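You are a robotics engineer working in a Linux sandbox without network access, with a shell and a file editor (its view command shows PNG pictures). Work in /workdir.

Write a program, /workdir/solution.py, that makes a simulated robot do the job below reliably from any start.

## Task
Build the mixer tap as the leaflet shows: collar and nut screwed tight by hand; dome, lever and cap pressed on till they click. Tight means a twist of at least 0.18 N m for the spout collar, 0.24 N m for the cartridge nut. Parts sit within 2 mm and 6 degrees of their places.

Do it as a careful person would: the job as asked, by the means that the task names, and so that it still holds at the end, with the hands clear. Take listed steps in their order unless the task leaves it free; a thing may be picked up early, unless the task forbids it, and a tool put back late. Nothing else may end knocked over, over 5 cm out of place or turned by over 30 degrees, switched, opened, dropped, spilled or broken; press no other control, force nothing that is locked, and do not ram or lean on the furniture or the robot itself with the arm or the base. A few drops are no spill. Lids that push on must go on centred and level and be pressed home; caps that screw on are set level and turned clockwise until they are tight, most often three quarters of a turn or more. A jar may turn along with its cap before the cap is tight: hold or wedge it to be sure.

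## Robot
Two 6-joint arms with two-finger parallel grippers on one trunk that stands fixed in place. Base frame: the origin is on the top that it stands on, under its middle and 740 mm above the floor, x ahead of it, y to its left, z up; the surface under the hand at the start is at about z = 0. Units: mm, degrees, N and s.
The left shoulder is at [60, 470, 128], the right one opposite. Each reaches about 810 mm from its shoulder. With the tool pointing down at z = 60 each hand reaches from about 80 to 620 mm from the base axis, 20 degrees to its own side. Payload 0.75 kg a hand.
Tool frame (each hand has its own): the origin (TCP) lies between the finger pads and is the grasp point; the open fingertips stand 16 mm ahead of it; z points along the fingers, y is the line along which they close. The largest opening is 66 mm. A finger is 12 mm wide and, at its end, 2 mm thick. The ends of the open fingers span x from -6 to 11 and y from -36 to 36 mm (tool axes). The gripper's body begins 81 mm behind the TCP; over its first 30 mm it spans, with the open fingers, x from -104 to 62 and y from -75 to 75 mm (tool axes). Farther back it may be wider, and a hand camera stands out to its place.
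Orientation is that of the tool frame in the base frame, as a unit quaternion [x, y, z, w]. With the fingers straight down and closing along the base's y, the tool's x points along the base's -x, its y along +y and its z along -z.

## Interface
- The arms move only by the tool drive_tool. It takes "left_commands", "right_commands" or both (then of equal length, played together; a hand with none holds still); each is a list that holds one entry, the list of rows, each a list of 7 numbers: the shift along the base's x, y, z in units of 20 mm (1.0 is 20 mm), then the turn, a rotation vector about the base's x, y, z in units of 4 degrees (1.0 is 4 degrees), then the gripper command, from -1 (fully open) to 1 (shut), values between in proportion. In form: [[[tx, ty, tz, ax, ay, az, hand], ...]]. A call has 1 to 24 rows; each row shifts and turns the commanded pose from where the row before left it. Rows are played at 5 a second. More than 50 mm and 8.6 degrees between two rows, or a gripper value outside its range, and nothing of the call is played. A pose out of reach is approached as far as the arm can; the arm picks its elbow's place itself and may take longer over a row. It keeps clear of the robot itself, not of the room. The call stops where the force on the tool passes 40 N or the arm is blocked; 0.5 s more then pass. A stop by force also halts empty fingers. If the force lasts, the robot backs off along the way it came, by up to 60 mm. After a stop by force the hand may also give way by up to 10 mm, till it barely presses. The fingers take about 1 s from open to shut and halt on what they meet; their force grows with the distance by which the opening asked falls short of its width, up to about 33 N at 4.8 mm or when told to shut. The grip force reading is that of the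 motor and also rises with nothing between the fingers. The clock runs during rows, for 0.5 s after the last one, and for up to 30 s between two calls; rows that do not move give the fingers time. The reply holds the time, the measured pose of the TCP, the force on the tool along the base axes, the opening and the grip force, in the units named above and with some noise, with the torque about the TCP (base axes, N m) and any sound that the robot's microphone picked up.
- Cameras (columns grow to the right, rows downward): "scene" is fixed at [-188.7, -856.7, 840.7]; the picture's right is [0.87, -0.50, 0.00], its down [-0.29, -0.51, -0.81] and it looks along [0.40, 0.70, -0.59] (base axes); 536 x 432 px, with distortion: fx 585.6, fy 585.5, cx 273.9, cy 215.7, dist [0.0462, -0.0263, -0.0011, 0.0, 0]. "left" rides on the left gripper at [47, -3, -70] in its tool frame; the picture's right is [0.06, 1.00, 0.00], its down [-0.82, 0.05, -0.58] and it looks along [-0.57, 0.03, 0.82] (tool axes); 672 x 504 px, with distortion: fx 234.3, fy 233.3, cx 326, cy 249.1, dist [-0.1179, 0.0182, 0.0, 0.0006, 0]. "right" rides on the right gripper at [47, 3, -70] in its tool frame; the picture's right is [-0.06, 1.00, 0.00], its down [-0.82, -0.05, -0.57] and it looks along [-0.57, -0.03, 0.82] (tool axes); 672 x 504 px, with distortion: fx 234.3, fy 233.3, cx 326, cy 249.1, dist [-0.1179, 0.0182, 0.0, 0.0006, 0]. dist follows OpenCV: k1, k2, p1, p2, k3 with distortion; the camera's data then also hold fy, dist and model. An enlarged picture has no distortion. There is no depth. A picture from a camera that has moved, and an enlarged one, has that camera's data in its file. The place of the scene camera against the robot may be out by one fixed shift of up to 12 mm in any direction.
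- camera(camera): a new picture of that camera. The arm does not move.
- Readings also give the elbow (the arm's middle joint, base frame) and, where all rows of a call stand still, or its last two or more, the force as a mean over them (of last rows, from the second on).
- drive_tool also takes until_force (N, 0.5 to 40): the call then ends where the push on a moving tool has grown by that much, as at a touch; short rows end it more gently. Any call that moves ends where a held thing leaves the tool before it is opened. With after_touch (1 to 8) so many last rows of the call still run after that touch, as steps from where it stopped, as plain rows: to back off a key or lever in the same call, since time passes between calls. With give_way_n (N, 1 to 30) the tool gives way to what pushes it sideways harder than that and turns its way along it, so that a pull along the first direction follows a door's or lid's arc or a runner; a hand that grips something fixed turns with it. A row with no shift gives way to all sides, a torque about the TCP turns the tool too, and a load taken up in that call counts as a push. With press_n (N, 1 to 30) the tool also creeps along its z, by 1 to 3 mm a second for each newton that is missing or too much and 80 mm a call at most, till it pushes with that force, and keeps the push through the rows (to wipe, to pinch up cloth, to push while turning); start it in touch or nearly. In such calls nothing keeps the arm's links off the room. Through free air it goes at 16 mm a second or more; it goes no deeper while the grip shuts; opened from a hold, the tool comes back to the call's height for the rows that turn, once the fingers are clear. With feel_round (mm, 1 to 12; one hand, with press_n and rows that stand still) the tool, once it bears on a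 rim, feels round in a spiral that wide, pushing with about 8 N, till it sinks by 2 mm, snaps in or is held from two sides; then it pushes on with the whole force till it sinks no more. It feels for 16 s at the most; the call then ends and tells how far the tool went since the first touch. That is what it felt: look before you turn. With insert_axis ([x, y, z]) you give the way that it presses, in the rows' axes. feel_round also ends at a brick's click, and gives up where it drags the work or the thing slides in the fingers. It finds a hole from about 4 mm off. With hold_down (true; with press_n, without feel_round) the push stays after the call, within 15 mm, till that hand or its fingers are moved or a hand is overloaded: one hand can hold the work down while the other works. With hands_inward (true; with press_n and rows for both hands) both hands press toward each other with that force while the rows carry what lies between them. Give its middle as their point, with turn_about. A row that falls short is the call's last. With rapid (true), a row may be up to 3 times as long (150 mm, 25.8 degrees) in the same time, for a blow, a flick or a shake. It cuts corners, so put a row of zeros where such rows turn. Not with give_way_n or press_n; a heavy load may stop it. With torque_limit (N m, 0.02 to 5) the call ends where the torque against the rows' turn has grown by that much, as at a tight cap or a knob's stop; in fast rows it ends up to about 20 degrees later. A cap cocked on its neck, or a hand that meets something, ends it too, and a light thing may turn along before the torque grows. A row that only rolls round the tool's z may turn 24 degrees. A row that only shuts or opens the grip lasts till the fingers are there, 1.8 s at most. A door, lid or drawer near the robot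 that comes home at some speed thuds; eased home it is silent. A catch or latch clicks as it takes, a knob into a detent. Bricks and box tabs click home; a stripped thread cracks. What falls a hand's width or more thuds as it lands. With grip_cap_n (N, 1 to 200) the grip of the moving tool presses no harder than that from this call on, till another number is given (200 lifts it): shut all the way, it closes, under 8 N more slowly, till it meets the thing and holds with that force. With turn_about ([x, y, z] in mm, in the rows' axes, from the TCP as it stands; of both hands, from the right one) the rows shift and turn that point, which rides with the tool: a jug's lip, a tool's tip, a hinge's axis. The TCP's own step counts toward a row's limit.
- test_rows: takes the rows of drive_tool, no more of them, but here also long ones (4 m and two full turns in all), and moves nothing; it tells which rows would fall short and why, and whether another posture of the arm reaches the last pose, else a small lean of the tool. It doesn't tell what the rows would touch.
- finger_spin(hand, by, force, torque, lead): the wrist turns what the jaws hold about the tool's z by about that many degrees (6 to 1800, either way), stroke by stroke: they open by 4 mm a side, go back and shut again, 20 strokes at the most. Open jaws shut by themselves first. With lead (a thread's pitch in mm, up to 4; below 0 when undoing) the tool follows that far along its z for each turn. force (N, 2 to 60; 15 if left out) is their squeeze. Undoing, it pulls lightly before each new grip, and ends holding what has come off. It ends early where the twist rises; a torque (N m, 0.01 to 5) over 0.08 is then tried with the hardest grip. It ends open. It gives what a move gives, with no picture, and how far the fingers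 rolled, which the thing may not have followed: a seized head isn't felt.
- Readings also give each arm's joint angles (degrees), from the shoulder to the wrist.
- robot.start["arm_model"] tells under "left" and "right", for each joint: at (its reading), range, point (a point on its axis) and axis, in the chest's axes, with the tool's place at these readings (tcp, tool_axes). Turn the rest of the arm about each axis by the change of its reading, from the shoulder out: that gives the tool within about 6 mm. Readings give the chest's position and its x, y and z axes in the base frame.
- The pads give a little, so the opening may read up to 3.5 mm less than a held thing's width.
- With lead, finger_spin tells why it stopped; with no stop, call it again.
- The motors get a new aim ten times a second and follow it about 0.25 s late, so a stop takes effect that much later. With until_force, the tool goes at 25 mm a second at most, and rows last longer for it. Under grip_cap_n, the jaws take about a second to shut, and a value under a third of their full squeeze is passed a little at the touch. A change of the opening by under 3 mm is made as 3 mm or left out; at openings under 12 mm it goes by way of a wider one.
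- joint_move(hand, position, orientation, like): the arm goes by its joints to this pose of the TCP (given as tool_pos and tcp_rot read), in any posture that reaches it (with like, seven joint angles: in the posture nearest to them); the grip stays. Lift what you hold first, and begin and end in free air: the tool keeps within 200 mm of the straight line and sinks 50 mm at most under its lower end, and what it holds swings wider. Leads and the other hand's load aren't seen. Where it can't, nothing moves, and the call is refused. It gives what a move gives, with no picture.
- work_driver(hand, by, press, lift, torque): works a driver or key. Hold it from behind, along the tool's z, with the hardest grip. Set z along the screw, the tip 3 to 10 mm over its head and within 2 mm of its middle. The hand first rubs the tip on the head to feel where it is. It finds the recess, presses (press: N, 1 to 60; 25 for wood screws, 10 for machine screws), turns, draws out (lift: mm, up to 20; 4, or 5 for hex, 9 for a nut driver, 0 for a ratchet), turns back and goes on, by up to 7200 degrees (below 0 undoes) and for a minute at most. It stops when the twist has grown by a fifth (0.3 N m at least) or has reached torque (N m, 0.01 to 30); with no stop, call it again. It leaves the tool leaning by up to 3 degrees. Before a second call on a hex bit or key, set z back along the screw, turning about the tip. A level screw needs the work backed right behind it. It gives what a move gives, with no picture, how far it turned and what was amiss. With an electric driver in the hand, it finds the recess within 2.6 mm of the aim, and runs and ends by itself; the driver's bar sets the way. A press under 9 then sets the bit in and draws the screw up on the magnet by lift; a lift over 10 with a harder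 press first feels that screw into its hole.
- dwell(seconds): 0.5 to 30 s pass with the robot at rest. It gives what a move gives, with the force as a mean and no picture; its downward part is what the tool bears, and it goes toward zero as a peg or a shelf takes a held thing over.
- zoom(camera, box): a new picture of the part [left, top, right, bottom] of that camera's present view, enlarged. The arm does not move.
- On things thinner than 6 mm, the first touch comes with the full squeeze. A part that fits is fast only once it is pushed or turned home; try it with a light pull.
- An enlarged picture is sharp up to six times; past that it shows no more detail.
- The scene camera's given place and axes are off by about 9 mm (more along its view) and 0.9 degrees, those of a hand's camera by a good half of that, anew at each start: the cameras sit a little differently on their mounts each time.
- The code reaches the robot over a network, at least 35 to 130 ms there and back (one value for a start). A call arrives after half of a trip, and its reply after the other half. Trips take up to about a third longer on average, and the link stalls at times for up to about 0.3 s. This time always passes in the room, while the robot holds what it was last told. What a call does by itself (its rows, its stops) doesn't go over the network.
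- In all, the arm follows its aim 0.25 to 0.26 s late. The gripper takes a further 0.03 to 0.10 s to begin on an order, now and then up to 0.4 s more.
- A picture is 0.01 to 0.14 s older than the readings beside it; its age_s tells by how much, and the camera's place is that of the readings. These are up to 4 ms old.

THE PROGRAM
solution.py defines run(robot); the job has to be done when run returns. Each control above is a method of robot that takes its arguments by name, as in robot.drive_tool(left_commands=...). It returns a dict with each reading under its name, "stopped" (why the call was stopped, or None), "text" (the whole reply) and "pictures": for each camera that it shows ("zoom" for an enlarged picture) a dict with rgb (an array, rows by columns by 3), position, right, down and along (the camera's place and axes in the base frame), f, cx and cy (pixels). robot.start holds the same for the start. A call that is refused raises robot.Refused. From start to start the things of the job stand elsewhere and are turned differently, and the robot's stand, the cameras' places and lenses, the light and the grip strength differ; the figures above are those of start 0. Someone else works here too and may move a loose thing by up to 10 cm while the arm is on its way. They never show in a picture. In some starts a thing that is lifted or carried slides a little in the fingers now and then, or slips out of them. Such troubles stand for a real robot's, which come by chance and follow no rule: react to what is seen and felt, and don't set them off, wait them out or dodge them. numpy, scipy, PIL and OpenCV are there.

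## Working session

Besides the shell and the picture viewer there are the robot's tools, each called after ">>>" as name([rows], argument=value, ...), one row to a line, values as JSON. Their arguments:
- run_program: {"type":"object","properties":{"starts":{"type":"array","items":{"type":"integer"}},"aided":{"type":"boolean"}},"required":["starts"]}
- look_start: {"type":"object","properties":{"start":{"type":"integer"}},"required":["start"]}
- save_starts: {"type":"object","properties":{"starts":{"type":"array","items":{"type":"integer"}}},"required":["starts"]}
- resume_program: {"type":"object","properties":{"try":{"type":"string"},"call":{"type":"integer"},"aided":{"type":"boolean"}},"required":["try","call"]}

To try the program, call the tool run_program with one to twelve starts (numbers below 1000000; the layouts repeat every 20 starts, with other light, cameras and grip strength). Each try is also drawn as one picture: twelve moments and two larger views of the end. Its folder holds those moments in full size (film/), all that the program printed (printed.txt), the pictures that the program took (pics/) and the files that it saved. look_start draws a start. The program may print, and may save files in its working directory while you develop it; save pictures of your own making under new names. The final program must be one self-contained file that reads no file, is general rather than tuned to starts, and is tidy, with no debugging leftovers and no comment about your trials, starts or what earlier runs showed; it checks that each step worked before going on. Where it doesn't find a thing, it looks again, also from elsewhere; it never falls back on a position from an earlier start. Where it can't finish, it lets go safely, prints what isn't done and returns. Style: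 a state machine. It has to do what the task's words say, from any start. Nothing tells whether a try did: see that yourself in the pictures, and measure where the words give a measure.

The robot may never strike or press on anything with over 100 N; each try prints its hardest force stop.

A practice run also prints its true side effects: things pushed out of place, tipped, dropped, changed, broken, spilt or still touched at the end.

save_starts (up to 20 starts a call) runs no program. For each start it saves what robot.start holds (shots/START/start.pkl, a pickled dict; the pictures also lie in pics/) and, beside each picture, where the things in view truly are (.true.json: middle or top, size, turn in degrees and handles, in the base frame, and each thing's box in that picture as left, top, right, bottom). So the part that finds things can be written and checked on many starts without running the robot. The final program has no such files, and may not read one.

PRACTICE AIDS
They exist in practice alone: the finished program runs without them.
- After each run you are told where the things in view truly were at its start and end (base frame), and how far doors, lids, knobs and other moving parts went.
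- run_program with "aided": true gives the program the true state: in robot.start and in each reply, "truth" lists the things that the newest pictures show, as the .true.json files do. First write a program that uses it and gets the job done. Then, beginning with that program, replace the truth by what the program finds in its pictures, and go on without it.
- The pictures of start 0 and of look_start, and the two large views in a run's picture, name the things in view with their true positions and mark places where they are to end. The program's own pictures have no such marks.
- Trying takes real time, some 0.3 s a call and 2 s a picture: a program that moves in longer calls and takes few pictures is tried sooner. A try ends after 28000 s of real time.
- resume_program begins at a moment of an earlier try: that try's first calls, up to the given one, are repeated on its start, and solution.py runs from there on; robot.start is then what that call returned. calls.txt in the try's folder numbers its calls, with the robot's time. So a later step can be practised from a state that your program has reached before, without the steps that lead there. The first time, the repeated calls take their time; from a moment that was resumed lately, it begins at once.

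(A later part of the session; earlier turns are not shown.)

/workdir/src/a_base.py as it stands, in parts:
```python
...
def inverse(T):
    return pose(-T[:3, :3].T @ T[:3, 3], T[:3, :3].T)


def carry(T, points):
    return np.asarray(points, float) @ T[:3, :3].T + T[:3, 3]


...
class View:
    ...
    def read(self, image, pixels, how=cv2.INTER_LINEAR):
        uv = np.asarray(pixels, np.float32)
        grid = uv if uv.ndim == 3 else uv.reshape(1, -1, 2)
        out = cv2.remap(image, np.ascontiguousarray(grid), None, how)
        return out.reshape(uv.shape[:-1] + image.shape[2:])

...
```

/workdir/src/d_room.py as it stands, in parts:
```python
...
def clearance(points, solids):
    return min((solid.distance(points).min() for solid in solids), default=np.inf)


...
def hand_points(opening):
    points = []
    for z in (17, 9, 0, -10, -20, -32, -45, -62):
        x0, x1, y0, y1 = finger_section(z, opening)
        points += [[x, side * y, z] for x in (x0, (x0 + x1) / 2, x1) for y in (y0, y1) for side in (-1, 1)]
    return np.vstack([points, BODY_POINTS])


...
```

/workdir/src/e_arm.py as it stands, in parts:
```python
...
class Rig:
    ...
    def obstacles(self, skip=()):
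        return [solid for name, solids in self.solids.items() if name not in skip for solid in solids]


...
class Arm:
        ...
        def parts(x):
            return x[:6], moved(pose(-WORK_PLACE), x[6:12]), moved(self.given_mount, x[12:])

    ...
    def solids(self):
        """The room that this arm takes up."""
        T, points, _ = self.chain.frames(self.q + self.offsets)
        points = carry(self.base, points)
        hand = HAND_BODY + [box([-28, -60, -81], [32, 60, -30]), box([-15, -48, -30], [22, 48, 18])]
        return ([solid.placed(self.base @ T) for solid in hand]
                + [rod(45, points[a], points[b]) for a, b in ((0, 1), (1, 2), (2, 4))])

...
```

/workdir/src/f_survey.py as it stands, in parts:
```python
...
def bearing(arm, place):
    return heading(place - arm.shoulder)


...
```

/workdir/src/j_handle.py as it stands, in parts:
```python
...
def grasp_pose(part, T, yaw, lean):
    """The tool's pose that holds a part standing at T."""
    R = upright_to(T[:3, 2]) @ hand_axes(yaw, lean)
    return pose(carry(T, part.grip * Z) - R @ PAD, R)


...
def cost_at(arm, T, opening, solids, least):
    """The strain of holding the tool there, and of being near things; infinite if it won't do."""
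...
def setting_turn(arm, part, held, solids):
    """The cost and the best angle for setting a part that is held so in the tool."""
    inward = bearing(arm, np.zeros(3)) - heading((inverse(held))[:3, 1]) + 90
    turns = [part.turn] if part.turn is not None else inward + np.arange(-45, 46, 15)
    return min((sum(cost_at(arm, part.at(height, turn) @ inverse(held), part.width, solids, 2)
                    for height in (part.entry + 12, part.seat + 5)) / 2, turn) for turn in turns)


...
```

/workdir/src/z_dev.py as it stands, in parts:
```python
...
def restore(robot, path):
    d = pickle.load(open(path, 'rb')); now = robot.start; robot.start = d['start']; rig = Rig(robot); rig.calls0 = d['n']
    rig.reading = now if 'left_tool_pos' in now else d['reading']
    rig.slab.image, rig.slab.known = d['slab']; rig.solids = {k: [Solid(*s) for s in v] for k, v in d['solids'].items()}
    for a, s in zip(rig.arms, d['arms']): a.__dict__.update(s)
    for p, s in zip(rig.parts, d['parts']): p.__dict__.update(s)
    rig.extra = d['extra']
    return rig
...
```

```bash
cd /workdir; cat src/g_shape.py src/h_parts.py src/j_handle.py src/z_dev.py exp/common.py exp/e2.py; cat dv.py
```

```text
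# ---------------------------------------------------------------- fitting a part's edges to pictures

class Shape:
    """The edges of a part: a turned body (its section as radius, height) and rods or bars on it."""

    def __init__(self, section, extras=(), skip=()):
        self.section, self.extras = np.array(section, float), list(extras)
        runs = np.roll(self.section, -1, 0) - self.section
        bends = np.array([between(np.r_[a, 0], np.r_[b, 0]) for a, b in zip(np.roll(runs, 1, 0), runs)])
        self.circles = [(r, z) for (r, z), bend in zip(self.section, bends) if bend > 30 and r > 1 and (r, z) not in skip]
        self.walls = [(a + share * run, unit([run[1], -run[0]])) for a, run in zip(self.section, runs) if run[1] > 0
                      for share in (np.arange(int(size(run) / 2.5) + 1) + 0.5) / (int(size(run) / 2.5) + 1)]
        self.radius, self.low, self.high = self.section[:, 0].max(), self.section[:, 1].min(), self.section[:, 1].max()
        body = np.zeros((int(10 * (self.high - self.low)) + 21, int(10 * self.radius) + 21), np.uint8)
        outline = np.round((self.section - [0, self.low]) * 10 + 10).astype(np.int32)
        self.body = cv2.erode(cv2.fillPoly(body, [outline], 1), np.ones((3, 3)))
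        self.solids = [drum(self.radius, self.low, self.high)] + self.extras
        self.skin = np.vstack([solid.skin(10.0) for solid in self.solids])
        self.middle = (self.skin.min(0) + self.skin.max(0)) / 2

    def contains(self, points):
        row = np.clip((points[..., 2] - self.low) * 10 + 10.5, 0, self.body.shape[0] - 1).astype(int)
        column = np.clip(np.hypot(points[..., 0], points[..., 1]) * 10 + 10.5, 12, self.body.shape[1] - 1).astype(int)
        return np.any([self.body[row, column] > 0] + [extra.distance(points) < -0.3 for extra in self.extras], 0)

    def edges(self, eye):
        """Points on the edges that show from an eye in the part's own frame, and their normals."""
        points, runs = [], []
        for r, z in self.circles:
            angles = np.radians(np.linspace(0, 360, int(2 * r) + 8, endpoint=False))
            points.append(np.c_[r * np.cos(angles), r * np.sin(angles), np.full_like(angles, z)])
            runs.append(np.c_[-np.sin(angles), np.cos(angles), 0 * angles])
        for (r, z), (out, up) in self.walls:
            cosine = (r - up * (eye[2] - z) / out) / (size(eye[:2]) + 1e-9)
            for angle in np.degrees(np.arccos(cosine)) * np.array([-1, 1]) if abs(cosine) < 1 else ():
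                way = along(heading(eye) + angle)
                points.append([r * way + z * Z])
                runs.append([np.cross(out * way + up * Z, eye - r * way - z * Z)])
        for extra in self.extras:
            for a, b in extra.lines(eye):
                shares = np.linspace(0.04, 0.96, int(size(b - a) / 3) + 2)
                points.append(a + np.outer(shares, b - a))
                runs.append(np.tile(b - a, (len(shares), 1)))
        points, runs = np.vstack(points), np.vstack(runs)
        rays = unit(eye - points)
        shown = ~self.contains(points[:, None] + rays[:, None] * np.geomspace(0.4, 90, 44)[:, None]).any(1)
        return points[shown], unit(np.cross(runs, rays))[shown]


def visible_edges(shape, T, view, screens):
    """The part's edges that neither the fingers nor other solids hide from a view."""
    points, normals = shape.edges(carry(inverse(T), view.eye))
    points, normals = carry(T, points), normals @ T[:3, :3].T
    shown = view.shows(view.pixels(points))
    if screens:
        samples = points[:, None] + unit(view.eye - points)[:, None] * np.geomspace(2, 120, 24)[:, None]
        for solid in screens:
            shown &= solid.distance(samples).min(1) > 0
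    return points[shown], normals[shown]


def edge_strength(view, points, normals, offsets):
    """How sharp an edge the picture has at each offset along the normals, from 0 to 1."""
    runs = unit(np.cross(normals, view.eye - points))
    pixel = size(view.eye - points.mean(0)) / view.f[0]
    step = offsets[1] - offsets[0]
    extra = int(np.ceil(4 * pixel / step)) + 1
    line = points[:, None] + normals[:, None] * (offsets[0] + step * np.arange(-extra, len(offsets) + extra))[:, None]
    colours = sum(view.read(view.tones, view.pixels(line + runs[:, None] * s)) for s in (-0.8, -0.27, 0.27, 0.8)) / 4
    fine, broad = (gaussian_filter1d(colours, max(0.5, width * pixel / step), 1, order=1) for width in (0.7, 2.0))
    sharp = np.maximum(np.linalg.norm(fine, axis=-1) - np.linalg.norm(broad, axis=-1), 0)[:, extra:-extra] * pixel / step
    return sharp / (sharp + 0.012)


class Fit:
    """A part's pose, and how well its edges agree with the pictures."""

    def __init__(self, shape, views, T, reach=3.0, spread=(5.0, 5.0, 5.0, 8.0, 8.0, 8.0), screens=()):
        self.T, self.score, self.count = T, 0.0, 0
        prior, total = 1 / np.array(spread), np.zeros(6)
        for widths in (np.geomspace(reach, max(0.6, reach / 3), 10), np.geomspace(0.7, 0.25, 8)):
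            offsets = np.arange(-2.2 * widths[0] - 1, 2.2 * widths[0] + 1, max(0.1, widths[-1] / 4))
            found = [(view, *visible_edges(shape, self.T, view, screens)) for view in views]
            found = [(points, normals, edge_strength(view, points, normals, offsets))
                     for view, points, normals in found if len(points) > 5]
            if not found:
                return
            points, normals, strength = (np.vstack(column) for column in zip(*found))
            slopes = np.c_[normals, np.radians(np.cross(points - self.T[:3, 3], normals))]
            step = np.zeros(6)
            for width in np.repeat(widths, 2):
                pull = strength * np.exp(-0.5 * ((offsets - (slopes @ step)[:, None]) / width) ** 2)
                mass = pull.sum(1) * (offsets[1] - offsets[0]) + 1e-9
                weight = np.sqrt(mass / (mass + 0.08)) / (3 * width)
                aim = pull @ offsets / (pull.sum(1) + 1e-9)
                step = solve(slopes * weight[:, None], (aim + slopes @ total) * weight, prior) - total
            self.T, total = moved(self.T, step), total + step
        near = np.abs(offsets - (slopes @ step)[:, None]) < 0.35
        self.score = float(np.mean((strength * near).max(1)) - np.mean(maximum_filter1d(strength, 7, 1)) / 2)
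        self.count = len(points)


# ---------------------------------------------------------------- the parts

def tube(inner, outer, bottom, top, chamfer):
    return [(inner + chamfer, bottom), (outer, bottom), (outer, top - chamfer), (outer - chamfer, top),
            (inner + chamfer, top), (inner, top - chamfer), (inner, bottom + chamfer)]


COLUMN = Shape([(0, 116), (0, 50), (29, 50), (29, 54), (26, 54), (26, 90), (22, 90), (22, 161.8), (20.8, 163),
                (19.2, 163), (18, 161.8), (18, 116)])
RING = Shape(tube(22.4, 26, 0, 5, 0.8))
SPOUT = Shape(tube(22.4, 26, 0, 48, 1.0),
              [rod(10.3, [-26, 0, 21], [-148, 0, 65.5]), drum(13, 42, 82).placed(pose(-160 * X))])
COLLAR = Shape(tube(22.4, 26.1, 0, 14, 0.9))
CARTRIDGE = Shape([(0, 4.7), (17.5, 4.7), (17.5, 39), (12, 39), (12, 63.4), (0, 63.4)],
                  [box([-4.3, -4.3, 63.4], [4.3, 4.3, 87])])
NUT = Shape([(12.4, 0), (17.4, 0), (17.4, 11.3), (20.6, 11.3), (20.6, 21.2), (19.8, 22), (13.4, 22), (12.4, 21)])
DOME = Shape([(23.3, 0), (26, 0), (26, 12), (25.7, 14.1), (24.9, 16), (23.7, 17.7), (22, 18.9), (20.1, 19.7), (18, 20),
              (13.6, 20), (13.6, 17.4), (23.3, 17.4)])
LEVER = Shape([(0, 0), (19, 0), (19, 24.5), (17, 26.5), (4.8, 26.5), (3.8, 25.5), (3.8, 20), (0, 20)],
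              [Solid(pose([-58.4, 0, 29], rot(12 * Y)), [44, 7.9, 3], False)])
CAP = Shape([(0, 0), (9.5, 0), (9.5, 7.9), (8, 9.4), (0, 9.4)])


class Part:
    """A part, with what the leaflet says of it and where it is believed to be.

    seat and entry are the heights of its own origin when it is home and when it first meets the tap;
    grip is the height on it where the pads go, and turn its angle when home (None if that is free).
    """

    def __init__(self, name, shape, seat, entry, grip, width, turn=None, lift=20.0):
        self.name, self.shape, self.seat, self.entry = name, shape, seat, entry
        self.grip, self.width, self.turn, self.lift = grip, width, turn, lift
        self.T = None

    def solids(self):
        return [solid.placed(self.T) for solid in self.shape.solids]

    def at(self, height, turn=0.0):
        """Its pose on the tap's axis."""
        return pose(height * Z, rot((turn if self.turn is None else self.turn) * Z))


def leaflet_parts():
    return [Part("lower slide ring", RING, 90, 163, 2.5, 52),
            Part("spout", SPOUT, 95, 163, 34, 52, turn=0, lift=62),
            Part("upper slide ring", RING, 143, 163, 2.5, 52),
            Part("collar", COLLAR, 148, 163, 9.5, 52),
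            Part("cartridge", CARTRIDGE, 113, 163, 60, 24, turn=-90),
            Part("nut", NUT, 152, 200, 17.5, 41),
            Part("dome", DOME, 162, 183, 9.5, 52),
            Part("lever", LEVER, 183, 200, 14, 38, turn=0, lift=35),
            Part("cap", CAP, 209.5, 214.5, 6.5, 19)]


# ---------------------------------------------------------------- taking and setting parts

def grasp_pose(part, T, yaw, lean):
    """The tool's pose that holds a part standing at T."""
    R = upright_to(T[:3, 2]) @ hand_axes(yaw, lean)
    return pose(carry(T, part.grip * Z) - R @ PAD, R)


def strain(arm, q):
    """How awkward a posture is."""
    stretch = arm.chain.stretch(arm.chain.tool(q))
    return (q[3] / 60) ** 2 + (max(0, 50 - q[4]) / 20) ** 2 + (max(0, stretch - 540) / 30) ** 2


def cost_at(arm, T, opening, solids, least):
    """The strain of holding the tool there, and of being near things; infinite if it won't do."""
    q = arm.posture(T)
    if q is None:
        return np.inf
    room = clearance(carry(T, hand_points(opening)), solids)
    return strain(arm, q) + (max(0, least + 5 - room) / 4) ** 2 if room > least else np.inf


def setting_turn(arm, part, held, solids):
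    """The cost and the best angle for setting a part that is held so in the tool."""
    inward = bearing(arm, np.zeros(3)) - heading((inverse(held))[:3, 1]) + 90
    turns = [part.turn] if part.turn is not None else inward + np.arange(-45, 46, 15)
    return min((sum(cost_at(arm, part.at(height, turn) @ inverse(held), part.width, solids, 2)
                    for height in (part.entry + 12, part.seat + 5)) / 2, turn) for turn in turns)


def plan_grasp(rig, part, arms=None, leans=range(15, 56, 5), yaws=range(-90, 91, 15)):
    """The arm and the tool's pose to take a part with, so that it can also be set on the tap."""
    around = rig.obstacles([part.name, part.name + " stand"])
    tap = [solid for name in ("slab", "column") for solid in rig.solids[name]]
    plans = []
    for arm in arms or rig.arms:
        for lean in leans:
            for yaw in bearing(arm, part.T[:3, 3]) + np.array(yaws):
                T = grasp_pose(part, part.T, yaw, lean)
                cost = (lean / 35) ** 2 + cost_at(arm, T, min(OPEN, part.width + 16), around, 1)
                if cost < np.inf and arm.posture(raised(T, part.lift + 15)) is not None:
                    plans.append((cost, arm, T))
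    plans = sorted(plans, key=lambda plan: plan[0])
    best = (np.inf, None, None)
    for cost, arm, T in plans:
        if cost < best[0]:
            cost += setting_turn(arm, part, inverse(T) @ part.T, tap)[0]
            best = min(best, (cost, arm, T), key=lambda plan: plan[0])
    return best[1:]


def viewpoint(arm, target, distance, yaws=(0, -30, 30, -60, 60), leans=(10, 20, 30, 40, 50)):
    """A posture from which this hand's camera has the target in clear view; None if there is none."""
    solids = arm.rig.obstacles() + arm.other.solids()
    options = []
    for lean in leans:
        for yaw in yaws:
            for farther in (0, 50, 100):
                T = arm.facing(target, distance + farther, bearing(arm, target) + yaw, lean)
                q = arm.posture(T)
                if q is not None and clearance(arm.outline(q), solids) > 20:
                    options.append((strain(arm, q) / 3 + abs(lean - leans[0]) / 15 + abs(yaw - yaws[0]) / 30 + farther / 40, q))
                    break
    return next((q for _, q in sorted(options, key=lambda option: option[0])[:6] if arm.route(q)), None)


def frame_for(shape, T, margin):
    return (carry(T, shape.skin)[::3, None] + margin * np.vstack([np.eye(3), -np.eye(3)])).reshape(-1, 3)


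# ================================================================ development only
import pickle, time, traceback
np.set_printoptions(precision=2, suppress=True, linewidth=170)
LOG = open('log.txt', 'w')
def say(*a):
    print(*a, file=LOG, flush=True)
class Rec:
    def __init__(s, robot):
        s._r = robot; s.start = robot.start; s.Refused = robot.Refused; s.log = [('start', {}, s._lite(robot.start))]; s.notes = []
    def _lite(s, r):
        r = dict(r); r['pictures'] = {k: {a: b for a, b in p.items() if a != 'rgb'} for k, p in r.get('pictures', {}).items()}; return r
    def __getattr__(s, n):
        def f(**kw):
            r = getattr(s._r, n)(**kw); s.log.append((n, kw, s._lite(r)))
            t = [l for l in r['text'].split('\n') if l and not l.startswith(('left', 'right', 'chest', 'time_s', 'taken', 'truth'))]
            if t and n not in ('camera', 'zoom'): say('   #', len(s.log) - 1, n, ' | '.join(t)[:300])
            return r
        return f
    def dump(s): pickle.dump(s.log, open('log.pkl', 'wb')); pickle.dump(s.notes, open('notes.pkl', 'wb'))
VIEWS = []
_old_view = Arm._view
def _new_view(self, picture):
    v = _old_view(self, picture); VIEWS.append((len(self.rig.robot.log) - 1, v, self.tool_at(v.q), float(self.reads('opening')))); return v
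Arm._view = _new_view
def dump_views(rig):
    pickle.dump(dict(views={i: dict(T=v.T, q=v.q, hand=v.arm.hand, tool=v.T @ inverse(v.arm.mount), opening=o) for i, v, T, o in VIEWS},
                     arms={a.hand: dict(offsets=a.offsets, base=a.base, mount=a.mount, sightings=a.sightings, trim=a.trim) for a in rig.arms},
                     slab=(rig.slab.image, rig.slab.known)), open('state.pkl', 'wb'))
def truth(rig, name):
    for n, kw, r in rig.robot.log[::-1]:
        t = [t for t in r.get('truth') or [] if t['name'] == name]
        if t: return t
def origin(rig):
    return np.array([*[t for t in rig.robot.start['truth'] if t['name'] == 'tap body'][0]['centre'][:2], 0.])
def run(robot):
    robot = Rec(robot); rig = Rig(robot)
    try: main(rig)
    except Exception: print(traceback.format_exc()[-900:]); say(traceback.format_exc())
    finally: robot.dump(); dump_views(rig)
import os, collections
TIMES = collections.Counter()
_old_call = Rig.call
def _new_call(self, name, **kw):
    t = time.time()
    try: return _old_call(self, name, **kw)
    finally: TIMES[name] += time.time() - t; TIMES['n_' + name] += 1
Rig.call = _new_call
RESUME = None
def checkpoint(rig, name):
    n = len(rig.robot.log) - 1 + (rig.calls0 if hasattr(rig, 'calls0') else 0)
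    d = dict(n=n, start={k: v for k, v in rig.start.items()}, slab=(rig.slab.image, rig.slab.known),
             solids={k: [(s.T, s.half, s.is_round) for s in v] for k, v in rig.solids.items()},
             arms=[{k: v for k, v in a.__dict__.items() if k not in ('rig', 'chain')} for a in rig.arms],
             parts=[{k: v for k, v in p.__dict__.items() if k in ('T',)} for p in rig.parts], extra=getattr(rig, 'extra', None), reading=rig.robot._lite(rig.reading))
    pickle.dump(d, open(f'ck_{name}.pkl', 'wb')); say('CHECKPOINT', name, 'call', n, 'time', rig.reading['time_s'], 'real', round(time.time() - T0))
def restore(robot, path):
    d = pickle.load(open(path, 'rb')); now = robot.start; robot.start = d['start']; rig = Rig(robot); rig.calls0 = d['n']
    rig.reading = now if 'left_tool_pos' in now else d['reading']
    rig.slab.image, rig.slab.known = d['slab']; rig.solids = {k: [Solid(*s) for s in v] for k, v in d['solids'].items()}
    for a, s in zip(rig.arms, d['arms']): a.__dict__.update(s)
    for p, s in zip(rig.parts, d['parts']): p.__dict__.update(s)
    rig.extra = d['extra']
    return rig
def origin(rig):
    return np.array([*[t for t in rig.start['truth'] if t['name'] == 'tap body'][0]['centre'][:2], 0.])
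T0 = time.time()
def run(robot):
    robot = Rec(robot); rig = restore(robot, RESUME) if RESUME else Rig(robot)
    try: main(rig)
    except Exception: print(traceback.format_exc()[-600:]); say(traceback.format_exc())
    finally: robot.dump(); dump_views(rig); say('real', round(time.time() - T0), 'cpu', round(time.process_time()), {k: round(v) for k, v in TIMES.items()})
NAMES = {'lower slide ring': 'slide ring', 'upper slide ring': 'slide ring', 'spout': 'tap spout', 'collar': 'spout collar', 'cartridge': 'tap cartridge', 'nut': 'cartridge nut', 'dome': 'dome cover', 'lever': 'tap lever', 'cap': 'lever cap'}
def from_truth(rig):
    o = origin(rig)
    for p in rig.parts:
        ts = sorted([t for t in rig.start['truth'] if t['name'] == NAMES[p.name]], key=lambda t: t['centre'][0]); t = ts[-1] if p.name.startswith('upper') else ts[0]
        c = np.array(t['centre']) - o; R = np.eye(3)
        if p.name == 'spout': R = rot(-1.7 * Y)
        if p.name == 'lever': R = rot(-2.5 * Y)
        if p.name == 'cartridge': R = rot(t['yaw'] * Z) @ rot(10.4 * X)
        mid = p.shape.middle if p.name not in ('cap', 'cartridge') else np.array([0, 0, 2. if p.name == 'cap' else 43.5])
        p.T = pose(c - R @ mid, R); rig.solids[p.name] = p.solids()
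    rig.solids['leaflet'] = [box([215, -450, 0], [600, 450, 290])]
    rig.solids['nest'] = [box([-55, -185, 0], [-5, -135, 24])]
def st(T): return np.r_[T[:3, 3], rotvec(T[:3, :3])]
def tell(arm, tag, part=None):
    say(f'{tag:12s}', len(arm.rig.robot.log) - 1, 'part' if part else 'tool', st(arm.tool @ arm.held) if part else st(arm.tool), 'F', arm.reads('contact_force'), 'M', arm.reads('wrist_torque'), 'open', arm.reads('opening'), arm.reads('grasp_force'))
def examine(arm, part, **kw):
    arm.travel(viewpoint(arm, carry(part.T, part.shape.middle), 170, **kw), rest=4)
    v = arm.close_up(frame_for(part.shape, part.T, 10)); f = Fit(part.shape, [v], part.T, 3, (4, 4, 1, 2, 2, 3))
    say('examine', part.name, gap(f.T, part.T), round(f.score, 2), f.count); part.T = f.T; arm.rig.solids[part.name] = part.solids()
def take(rig, part, **kw):
    t = time.time(); arm, T = plan_grasp(rig, part, **kw); say('plan', part.name, arm.hand, heading(T[:3, 1]) - 90, between(T[:3, 2], -Z), round(time.time() - t, 1))
    held = inverse(T) @ part.T; park(arm.other); arm.jaws = OPEN
    examine(arm, part); T = part.T @ inverse(held)
    arm.jaws = min(OPEN, part.width + 16)
    up = part.shape.high - part.grip + 18
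    arm.travel(arm.posture(raised(T, up))); arm.settle(raised(T, up), within=1.5, height=4)
    arm.glide(raised(T, 0.5), 5); say('  miss', gap(T, arm.tool)); ok = arm.settle(T, within=1.0, height=1.5); say('  miss', gap(T, arm.tool), ok)
    arm.set_jaws(0, rest=7); arm.held = inverse(arm.tool) @ part.T; tell(arm, 'closed', part)
    del rig.solids[part.name]
    arm.glide(raised(arm.tool, part.lift), 5, rest=3); tell(arm, 'lifted', part)
    arm.cargo = carry(arm.held, part.shape.skin)
    in_hand(arm, part)
    return arm
def in_hand(arm, part):
    T = arm.tool @ arm.held; v = arm.close_up(frame_for(part.shape, T, 6)); tool = v.T @ inverse(arm.mount)
    f = Fit(part.shape, [v], tool @ arm.held, 3); held = inverse(tool) @ f.T
    say('in hand', part.name, gap(held, arm.held), round(f.score, 2), f.count); arm.held = held
def watch(arm, part, go=True):
    o = arm.other
    if go:
        q = viewpoint(o, np.array([0, 0, 130.]), 230, leans=(40, 50, 30), yaws=(0, -30, 30))
        o.travel(q, rest=4)
    v = o.close_up(np.array([[x, y, z] for x in (-40, 40) for y in (-40, 40) for z in (80, 230)]))
    if part is not None:
        T = arm.tool @ arm.held; f = Fit(part.shape, [v], T, 3, screens=arm.rig.solids['column'][:1] + [drum(21.5, 90, 163)]); say('  watch', st(f.T), 'vs own', gap(f.T, T), round(f.score, 2))
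def hover(arm, part):
    rig = arm.rig; tap = [s for n in ('slab', 'column') for s in rig.solids[n]]
    turn = setting_turn(arm, part, arm.held, tap)[1]; say('turn', turn)
    goal = lambda z: part.at(z, turn) @ inverse(arm.held)
    arm.travel(arm.posture(goal(part.entry + 14)), step=22, rest=3); tell(arm, 'over', part); in_hand(arm, part)
    return goal
def let_go(arm, part, back=45):
    part.T = arm.tool @ arm.held
    arm.set_jaws(min(OPEN, part.width + 16), rest=6); arm.cargo = np.zeros((0, 3)); tell(arm, 'opened')
    T = arm.tool; arm.glide(shifted(T, -back * T[:3, 2]), 8, rest=0); arm.rig.solids[part.name] = part.solids()
def main(rig):
    survey(rig); from_truth(rig); checkpoint(rig, 'survey')
    part = rig.parts[0]; arm = take(rig, part); goal = hover(arm, part); watch(arm, part); checkpoint(rig, 'ring_over')
    arm.glide(goal(part.entry + 4), 3); ok = arm.settle(goal(part.entry + 4), arm.held[:3, 3], 0.7); tell(arm, f'hover {ok}', part)
    for z in (158, 150, 125, 98):
        arm.glide(goal(z), 2.5, learn=False); tell(arm, f'down {z}', part)
        if z in (158, 98): watch(arm, part, False)
    let_go(arm, part); watch(arm, None, False); checkpoint(rig, 'ring1')
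"""dev: loads src modules into this namespace, and runs' pictures"""
import glob, pickle, json, time, sys, os
for _f in sorted(glob.glob('/workdir/src/[a-y]_*.py')):
    exec(compile(open(_f).read(),_f,'exec'),globals())
np.set_printoptions(precision=2,suppress=True,linewidth=170)
def camT(p): return pose(p['position'],squared_up(np.c_[p['right'],p['down'],p['along']]))
def loadrun(run,origin=None):
    run=glob.glob(f'/workdir/runs/{run}*')[0] if not os.path.isdir(f'/workdir/runs/{run}') else f'/workdir/runs/{run}'
    log=pickle.load(open(f'{run}/log.pkl','rb')); out=[]; last=None
    files={k:sorted(glob.glob(f'{run}/pics/*_{k}.png')) for k in ('left','right','scene','zoom')}
    if origin is None:
        t=[t for t in log[0][2].get('truth',[]) if t['name']=='tap body']
        origin=np.array([*t[0]['centre'][:2],0.]) if t else np.array([370,-15,0.])
    for i,(n,kw,r) in enumerate(log):
        if 'left_tool_pos' in r: last=r
        for k,p in r['pictures'].items():
            f=files[k].pop(0); p=dict(p); p['rgb']=cv2.imread(f)[:,:,::-1].copy()
            v=View(p,shifted(camT(p),-origin)); v.T0=v.T.copy(); v.reading=last; v.cam=kw.get('camera',k); v.kind=k; v.i=i; v.file=f; v.truth=r.get('truth'); out.append(v)
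    return log,out,origin
def save(name,rgb): cv2.imwrite(f'/workdir/v/{name}.png',np.ascontiguousarray(np.clip(rgb,0,255).astype(np.uint8)[...,::-1]) if rgb.ndim==3 else np.clip(rgb,0,255).astype(np.uint8))
def tile(ims,cols):
    ims=list(ims); h=max(i.shape[0] for i in ims); w=max(i.shape[1] for i in ims)
    ims=[np.pad(i,((0,h-i.shape[0]),(0,w-i.shape[1]))+((0,0),)*(i.ndim-2)) for i in ims]
    while len(ims)%cols: ims.append(np.zeros_like(ims[0]))
    return np.vstack([np.hstack(ims[i:i+cols]) for i in range(0,len(ims),cols)])
def loadviews(run):
    """views with the poses the program believed"""
    log,V,o=loadrun(run); d=glob.glob(f'/workdir/runs/{run}*')[0] if not os.path.isdir(f'/workdir/runs/{run}') else f'/workdir/runs/{run}'
    S=pickle.load(open(d+'/state.pkl','rb')); out={}
    for v in V:
        s=S['views'].get(v.i)
        if s:
            v.T=s['T']; v.tool=s['tool']; v.q=s['q']; v.hand=s['hand']; v.free=clear_of_fingers(v,s['tool'],s['opening'],1.0); v.n=int(os.path.basename(v.file)[:3]); out[v.n]=v
    return log,out,o,S
def overlay(v,shape,T,screens=(),scale=1.0,im=None,col=(0,255,0)):
    im=(cv2.resize(v.rgb,None,fx=scale,fy=scale,interpolation=cv2.INTER_CUBIC) if im is None else im).copy()
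    P,N=visible_edges(shape,T,v,screens)
    if len(P):
        for p in (v.pixels(P)+.5)*scale-.5: cv2.circle(im,(int(p[0]*16),int(p[1]*16)),14,col,-1,cv2.LINE_AA,4)
    return im
def heat(views,T,rs,zs):
    H=np.zeros((len(zs),len(rs)))
    for v in views:
        g=cv2.GaussianBlur(v.tones,(0,0),0.8); gx=cv2.Sobel(g,-1,1,0)/8; gy=cv2.Sobel(g,-1,0,1)/8
        a=np.radians(np.arange(0,360,4.))
        for i,z in enumerate(zs):
            f=lambda a:v.pixels(carry(T,np.stack([rs[:,None]*np.cos(a),rs[:,None]*np.sin(a),np.full((len(rs),len(a)),z)],-1)))
            u=f(a).astype(np.float32); t=unit(f(a+1e-3)-f(a))
            G=np.linalg.norm(cv2.remap(gx,u[...,0],u[...,1],1)*t[...,1:]-cv2.remap(gy,u[...,0],u[...,1],1)*t[...,:1],axis=-1)
            H[i]+=(G/(G+0.04)).mean(1)
    return H/len(views)
def peaks(H,rs,zs,n=10):
    from scipy.ndimage import maximum_filter
    P=np.argwhere(H==maximum_filter(H,5)); P=sorted(P,key=lambda p:-H[tuple(p)])[:n]
    return sorted([(round(float(rs[j]),1),round(float(zs[i]),1),round(float(H[i,j]),2)) for i,j in P],key=lambda p:-p[1])
def tilt(T): return between(T[:3,2],Z)
```

```bash
cd /workdir; cat src/b_slab.py; cat runs/010_start0/log.txt; ls runs/010_start0; ls start0/pics; ls /workdir
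```

```text
# ---------------------------------------------------------------- the granite slab as a landmark

SLAB_TOP = 50.0
SLAB_HALF = np.array([75.0, 85.0])
DOTS = np.array([[-45.0, 50.0, SLAB_TOP], [-45.0, -50.0, SLAB_TOP]])
DOT_RADIUS = 8.0


def dot_colours(rgb):
    """How red and how blue each pixel is."""
    r, g, b = np.moveaxis(rgb.astype(np.float32), -1, 0)
    total = r + g + b + 30
    return (r - 2 * g + b) / total, (b - r) / total


def find_dots(view, around, reach):
    """The pixels of the red and the blue dot, searched for round a place; None if not both show."""
    grid = level_grid(around[0] - reach, around[0] + reach, around[1] - reach, around[1] + reach, SLAB_TOP, 1.0)
    pixels = view.pixels(grid)
    colours = dot_colours(view.read(view.rgb, pixels))
    grey = view.read(view.grey, pixels)
    speckle = blur(np.abs(grey - blur(grey, 3)) / (blur(grey, 3) + 20), 10)
    found = []
    for colour in colours:
        score = blur(colour, 4) - blur(colour, 12)
        peaks = np.argwhere((score == cv2.dilate(score, np.ones((15, 15)))) & (score > 0.04))
        found.append([(score[tuple(p)], p) for p in peaks])
    pairs = [(min(a, b) * speckle[tuple((p + q) // 2)], p, q) for a, p in found[0] for b, q in found[1]
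             if abs(size(p - q) - 100) < 16 and speckle[tuple((p + q) // 2)] > 0.04]
    if not pairs:
        return None
    middles = []
    for which, cell in enumerate(max(pairs, key=lambda pair: pair[0])[1:]):
        middle = grid[tuple(cell)]
        for _ in range(2):
            patch = middle + level_grid(-13, 13, -13, 13, 0, 0.25)
            pixels = view.pixels(patch)
            if not view.shows(pixels[20:-20, 20:-20]).all():
                return None
            r, g, b = np.moveaxis(view.read(view.rgb.astype(np.float32), pixels), -1, 0)
            colour, radius = b - r if which else r - g, np.linalg.norm(patch - middle, axis=-1)
            inner, outer = np.median(colour[radius < 5]), np.median(colour[radius > 11])
            weight = np.clip(((colour - outer) / (inner - outer + 1e-6) - 0.3) / 0.4, 0, 1) * (radius < 12)
            if not 0.6 < weight.sum() / 16 / (np.pi * DOT_RADIUS ** 2) < 1.5:
                return None
            middle = (patch * weight[..., None]).sum((0, 1)) / weight.sum()
        middles.append(middle)
    return view.pixels(middles)


def fit_camera(view, points, pixels, prior):
    """Moves the view's camera till the points fall on their pixels; gives the misses in pixels."""
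    step = descend(lambda x: (view.pixels(points, moved(view.T, x)) - pixels).ravel(),
                   np.repeat(prior, 3), (np.inf, 2.0, 1.0, 0.5, 0.3))
    view.T = moved(view.T, step)
    return np.linalg.norm(pixels - view.pixels(points), axis=1)


class Slab:
    """A map of the slab's speckles, learned at the start, that tells where a camera truly is."""

    CELL = 0.75

    def __init__(self):
        self.grid = level_grid(-SLAB_HALF[0], SLAB_HALF[0], -SLAB_HALF[1], SLAB_HALF[1], SLAB_TOP, self.CELL)
        self.image = self.known = None

    @staticmethod
    def _speckles(view, grid):
        grey = view.read(view.grey, view.pixels(grid), cv2.INTER_CUBIC)
        grey = grey - blur(grey, 6)
        return grey / np.sqrt(blur(grey * grey, 6) + 9)

    def _open_to(self, view):
        """The cells that neither the fingers nor the column hide."""
        seen = view.shows(view.pixels(self.grid))
        for height in np.arange(SLAB_TOP, min(166, view.eye[2]), 6):
            share = (height - SLAB_TOP) / (view.eye[2] - SLAB_TOP)
            crossing = self.grid + share * (view.eye - self.grid)
            seen &= np.hypot(crossing[..., 0], crossing[..., 1]) > 32 - 6 * (height > 95)
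        return seen

    def draw(self, views):
        images = np.array([self._speckles(view, self.grid) for view in views])
        weights = np.array([self._open_to(view) * (view.eye[2] - SLAB_TOP) ** 2
                            / np.linalg.norm(self.grid - view.eye, axis=-1) ** 4 for view in views])
        self.known = weights.sum(0) > 0
        self.image = ((images * weights).sum(0) / (weights.sum(0) + 1e-15)).astype(np.float32)

    def _match(self, view, reach, step, least):
        """Points of the map and the pixels where the view shows them."""
        half, margin = 12, (reach + 0.01) * self.CELL
        grid = level_grid(-SLAB_HALF[0] - margin, SLAB_HALF[0] + margin,
                          -SLAB_HALF[1] - margin, SLAB_HALF[1] + margin, SLAB_TOP, self.CELL)
        image = self._speckles(view, grid)
        points, seen = [], []
        for i in range(half + 3, self.image.shape[0] - half - 3, step):
            for j in range(half + 3, self.image.shape[1] - half - 3, step):
                rows, columns = slice(i - half, i + half + 1), slice(j - half, j + half + 1)
                if not self.known[rows, columns].all():
                    continue
                window = image[i - half:i + half + 1 + 2 * reach, j - half:j + half + 1 + 2 * reach]
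                score = cv2.matchTemplate(window, self.image[rows, columns], cv2.TM_CCOEFF_NORMED)
                peak = summit(score) if score.max() > least else None
                if peak is not None:
                    points.append(self.grid[i, j])
                    seen.append(grid[i, j] + np.r_[peak, 0] * self.CELL)
        return np.reshape(points, (-1, 3)), np.reshape(seen, (-1, 3))

    def locate(self, view, reach=12):
        """Corrects the view's pose; gives the matched points and pixels, or None if too few show."""
        guess = view.T
        points, seen = self._match(view, reach, 16, 0.55)
        if len(points) >= 8:
            _, agree = cv2.estimateAffine2D(points[:, :2].copy(), seen[:, :2].copy(), ransacReprojThreshold=2.0)
            agree = np.zeros(len(points), bool) if agree is None else agree.ravel() > 0
            points, seen = points[agree], seen[agree]
        for _ in range(2):
            if len(points) >= 8:
                fit_camera(view, points, view.pixels(seen), (0.02, 0.06))
                points, seen = self._match(view, 3, 12, 0.65)
        if len(points) >= 25:
            pixels = view.pixels(seen)
            good = fit_camera(view, points, pixels, (0.005, 0.015)) < 0.5
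            if good.sum() >= 25 and np.linalg.svd(points[good] - points[good].mean(0))[1][1] > 100:
                return points[good], pixels[good]
        view.T = guess
        return None

    def learn(self, views):
        """Makes the map from views whose poses are rough, and finds their true poses with it."""
        dots = {view: find_dots(view, DOTS.mean(0), 150) for view in views}
        dots = {view: pixels for view, pixels in dots.items() if pixels is not None}
        for view, pixels in dots.items():
            fit_camera(view, DOTS, pixels, (0.02, 0.15))
        for first in sorted(dots, key=lambda view: -self._open_to(view).mean() * unit(view.eye - SLAB_TOP * Z)[2]):
            for _ in range(2):
                self.draw([first])
                matches = {view: self.locate(view, 24) for view in dots}
                matches = {view: match for view, match in matches.items() if match is not None}
                if len(matches) < 4 or first not in matches:
                    break
                self._adjust(first, matches, dots)
            else:
                self.draw(list(matches))
                return True
        return False

    @staticmethod
    def _adjust(first, matches, dots):
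        """Fits all cameras at once; the map's points stay on the rays of the first one."""
        views = list(matches)
        rays = {view: (matches[view][0] - first.eye) @ first.T[:3, :3] for view in views}

        def misses(view, x):
            T, anchor = moved(view.T, x[:6]), moved(first.T, x[6:])
            ray = rays[view] @ anchor[:3, :3].T
            points = anchor[:3, 3] + ray * ((SLAB_TOP - anchor[2, 3]) / ray[:, 2:])
            return np.r_[view.pixels(points, T) - matches[view][1], view.pixels(DOTS, T) - dots[view]].ravel()

        for soft in (np.inf, np.inf, 1.0, 0.4, 0.2, 0.2):
            blocks, values = [], []
            for k, view in enumerate(views):
                now, slopes = linearised(lambda x: misses(view, x), np.zeros(12))
                weight = 1 / np.sqrt(1 + (now / soft) ** 2)
                block = np.zeros((len(now), len(views), 6))
                block[:, k] += slopes[:, :6]
                block[:, views.index(first)] += slopes[:, 6:]
                blocks.append(block.reshape(len(now), -1) * weight[:, None])
                values.append(-now * weight)
            for view, step in zip(views, solve(np.vstack(blocks), np.concatenate(values), 0.003).reshape(-1, 6)):
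                view.T = moved(view.T, step)
CHECKPOINT survey call 32 time 77.0 real 123
Traceback (most recent call last):
  File "solution.py", line 1196, in run
    try: main(rig)
         ~~~~^^^^^
  File "solution.py", line 1257, in main
    part = rig.parts[0]; arm = take(rig, part); goal = hover(arm, part); watch(arm, part); checkpoint(rig, 'ring_over')
                               ~~~~^^^^^^^^^^^
  File "solution.py", line 1220, in take
    t = time.time(); arm, T = plan_grasp(rig, part, **kw); say('plan', part.name, arm.hand, heading(T[:3, 1]) - 90, between(T[:3, 2], -Z), round(time.time() - t, 1))
                                                                                  ^^^^^^^^
AttributeError: 'NoneType' object has no attribute 'hand'

real 130 cpu 30 {'joint_move': 2, 'n_joint_move': 2, 'drive_tool': 85, 'n_drive_tool': 18, 'camera': 15, 'n_camera': 12}
calls.txt
ck_survey.pkl
film
film.png
log.pkl
log.txt
notes.pkl
pics
printed.txt
solution.py
state.pkl
000_left.json
000_left.png
000_right.json
000_right.png
000_scene.json
000_scene.png
__pycache__
build.sh
cal.py
cal2.py
cal3.py
cal4.py
cal_005_start1.pkl
cal_006_start0.pkl
cal_006_start3.pkl
cal_008_start1.pkl
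cal_008_start5.pkl
dv.py
dyn.py
dyn2.py
dyn3.py
dyn4.py
dyn5.py
dyn6.py
exp
geo.py
kin.py
lagdump.py
lib0.py
lib1.py
map0.pkl
meas.py
mont.py
mounts.pkl
pics
runs
shots
slab1.pkl
solution.py
src
start0
t1.py
t10.py
t2.py
t3.py
t4.py
t5.py
t6.py
t7.py
t8.py
t9.py
v
```

View /workdir/start0/pics/000_scene.png

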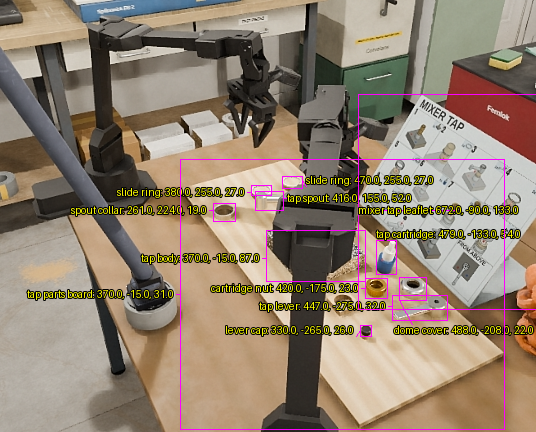

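```bash
cd /workdir; cat > off.py <<'EOF'
"""dev: offline rig from a checkpoint"""
import os
os.chdir('/tmp')
exec(open('/workdir/dv.py').read())
exec(open('/workdir/src/z_dev.py').read())
exec(open('/workdir/exp/common.py').read())
os.chdir('/workdir')
class Fake:
    class Refused(Exception): pass
    def __init__(s): s.start={}
def offrig(path):
    return restore(Fake(), path)
EOF
cat > t11.py <<'EOF'
exec(open('/workdir/off.py').read())
rig=offrig('runs/010_start0/ck_survey.pkl')
part=rig.parts[0]; print(part.T)
around = rig.obstacles([part.name, part.name + " stand"])
tap = [solid for name in ("slab", "column") for solid in rig.solids[name]]
for arm in rig.arms:
  print(arm.hand, arm.shoulder, bearing(arm,part.T[:3,3]), bearing(arm,np.zeros(3)))
  for lean in range(15,56,10):
    row=[]
    for yaw in bearing(arm, part.T[:3, 3]) + np.arange(-90,91,30):
        T = grasp_pose(part, part.T, yaw, lean)
        c=cost_at(arm, T, 66, around, 1)
        row.append((round(c,1), round(clearance(carry(T, hand_points(66)), around),1), round(setting_turn(arm, part, inverse(T) @ part.T, tap)[0],1)))
    print(lean,[tuple(float(x) for x in r) for r in row])
EOF
python t11.py
```

```text
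[[  1.    0.    0.   10. ]
 [  0.    1.    0.  270. ]
 [  0.    0.    1.   24.5]
 [  0.    0.    0.    1. ]]
left [-305.79  485.29  130.44] -34.284128910320135 -57.78428775845092
15 [(0.1, 8.8, inf), (0.1, 8.8, inf), (0.3, 8.8, inf), (0.5, 8.8, inf), (0.3, 8.8, inf), (0.1, 8.8, inf), (0.1, 8.8, inf)]
25 [(0.2, 8.3, inf), (0.3, 8.3, inf), (1.2, 8.3, inf), (2.1, 8.3, inf), (1.2, 8.3, inf), (0.3, 8.3, inf), (0.2, 7.3, inf)]
35 [(0.4, 7.9, inf), (0.7, 7.9, inf), (2.4, 7.9, inf), (inf, 7.9, inf), (2.4, 7.9, inf), (1.1, 3.4, inf), (inf, -9.4, inf)]
45 [(0.5, 7.6, inf), (1.0, 7.8, inf), (3.2, 7.8, inf), (inf, 7.8, inf), (3.2, 7.8, inf), (inf, -4.4, inf), (inf, -8.7, inf)]
55 [(1.8, 1.8, inf), (1.4, 7.9, inf), (3.4, 7.9, inf), (inf, 7.9, inf), (3.4, 5.7, inf), (inf, -5.7, inf), (inf, -7.8, inf)]
right [-316.26 -453.24  127.45] 65.7196340929082 55.093834080652876
15 [(inf, 8.8, inf), (inf, 8.8, inf), (inf, 8.8, inf), (inf, 8.8, inf), (inf, 8.8, inf), (inf, 8.8, inf), (inf, 8.8, inf)]
25 [(inf, 8.3, inf), (inf, 8.3, inf), (inf, 8.3, inf), (inf, 7.5, inf), (inf, 5.8, inf), (inf, 8.3, inf), (inf, 8.3, inf)]
35 [(inf, 7.9, inf), (inf, 7.9, inf), (inf, 3.6, inf), (inf, -6.6, inf), (inf, -5.0, inf), (inf, 3.6, inf), (inf, 7.9, inf)]
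45 [(inf, 7.8, inf), (inf, 7.8, inf), (inf, -6.3, inf), (inf, -6.7, inf), (inf, -5.9, inf), (inf, -2.9, inf), (inf, 7.8, inf)]
55 [(inf, 7.9, inf), (inf, 2.0, inf), (inf, -8.7, inf), (inf, -6.9, inf), (inf, -5.5, inf), (inf, -7.5, inf), (inf, -4.1, inf)]
```

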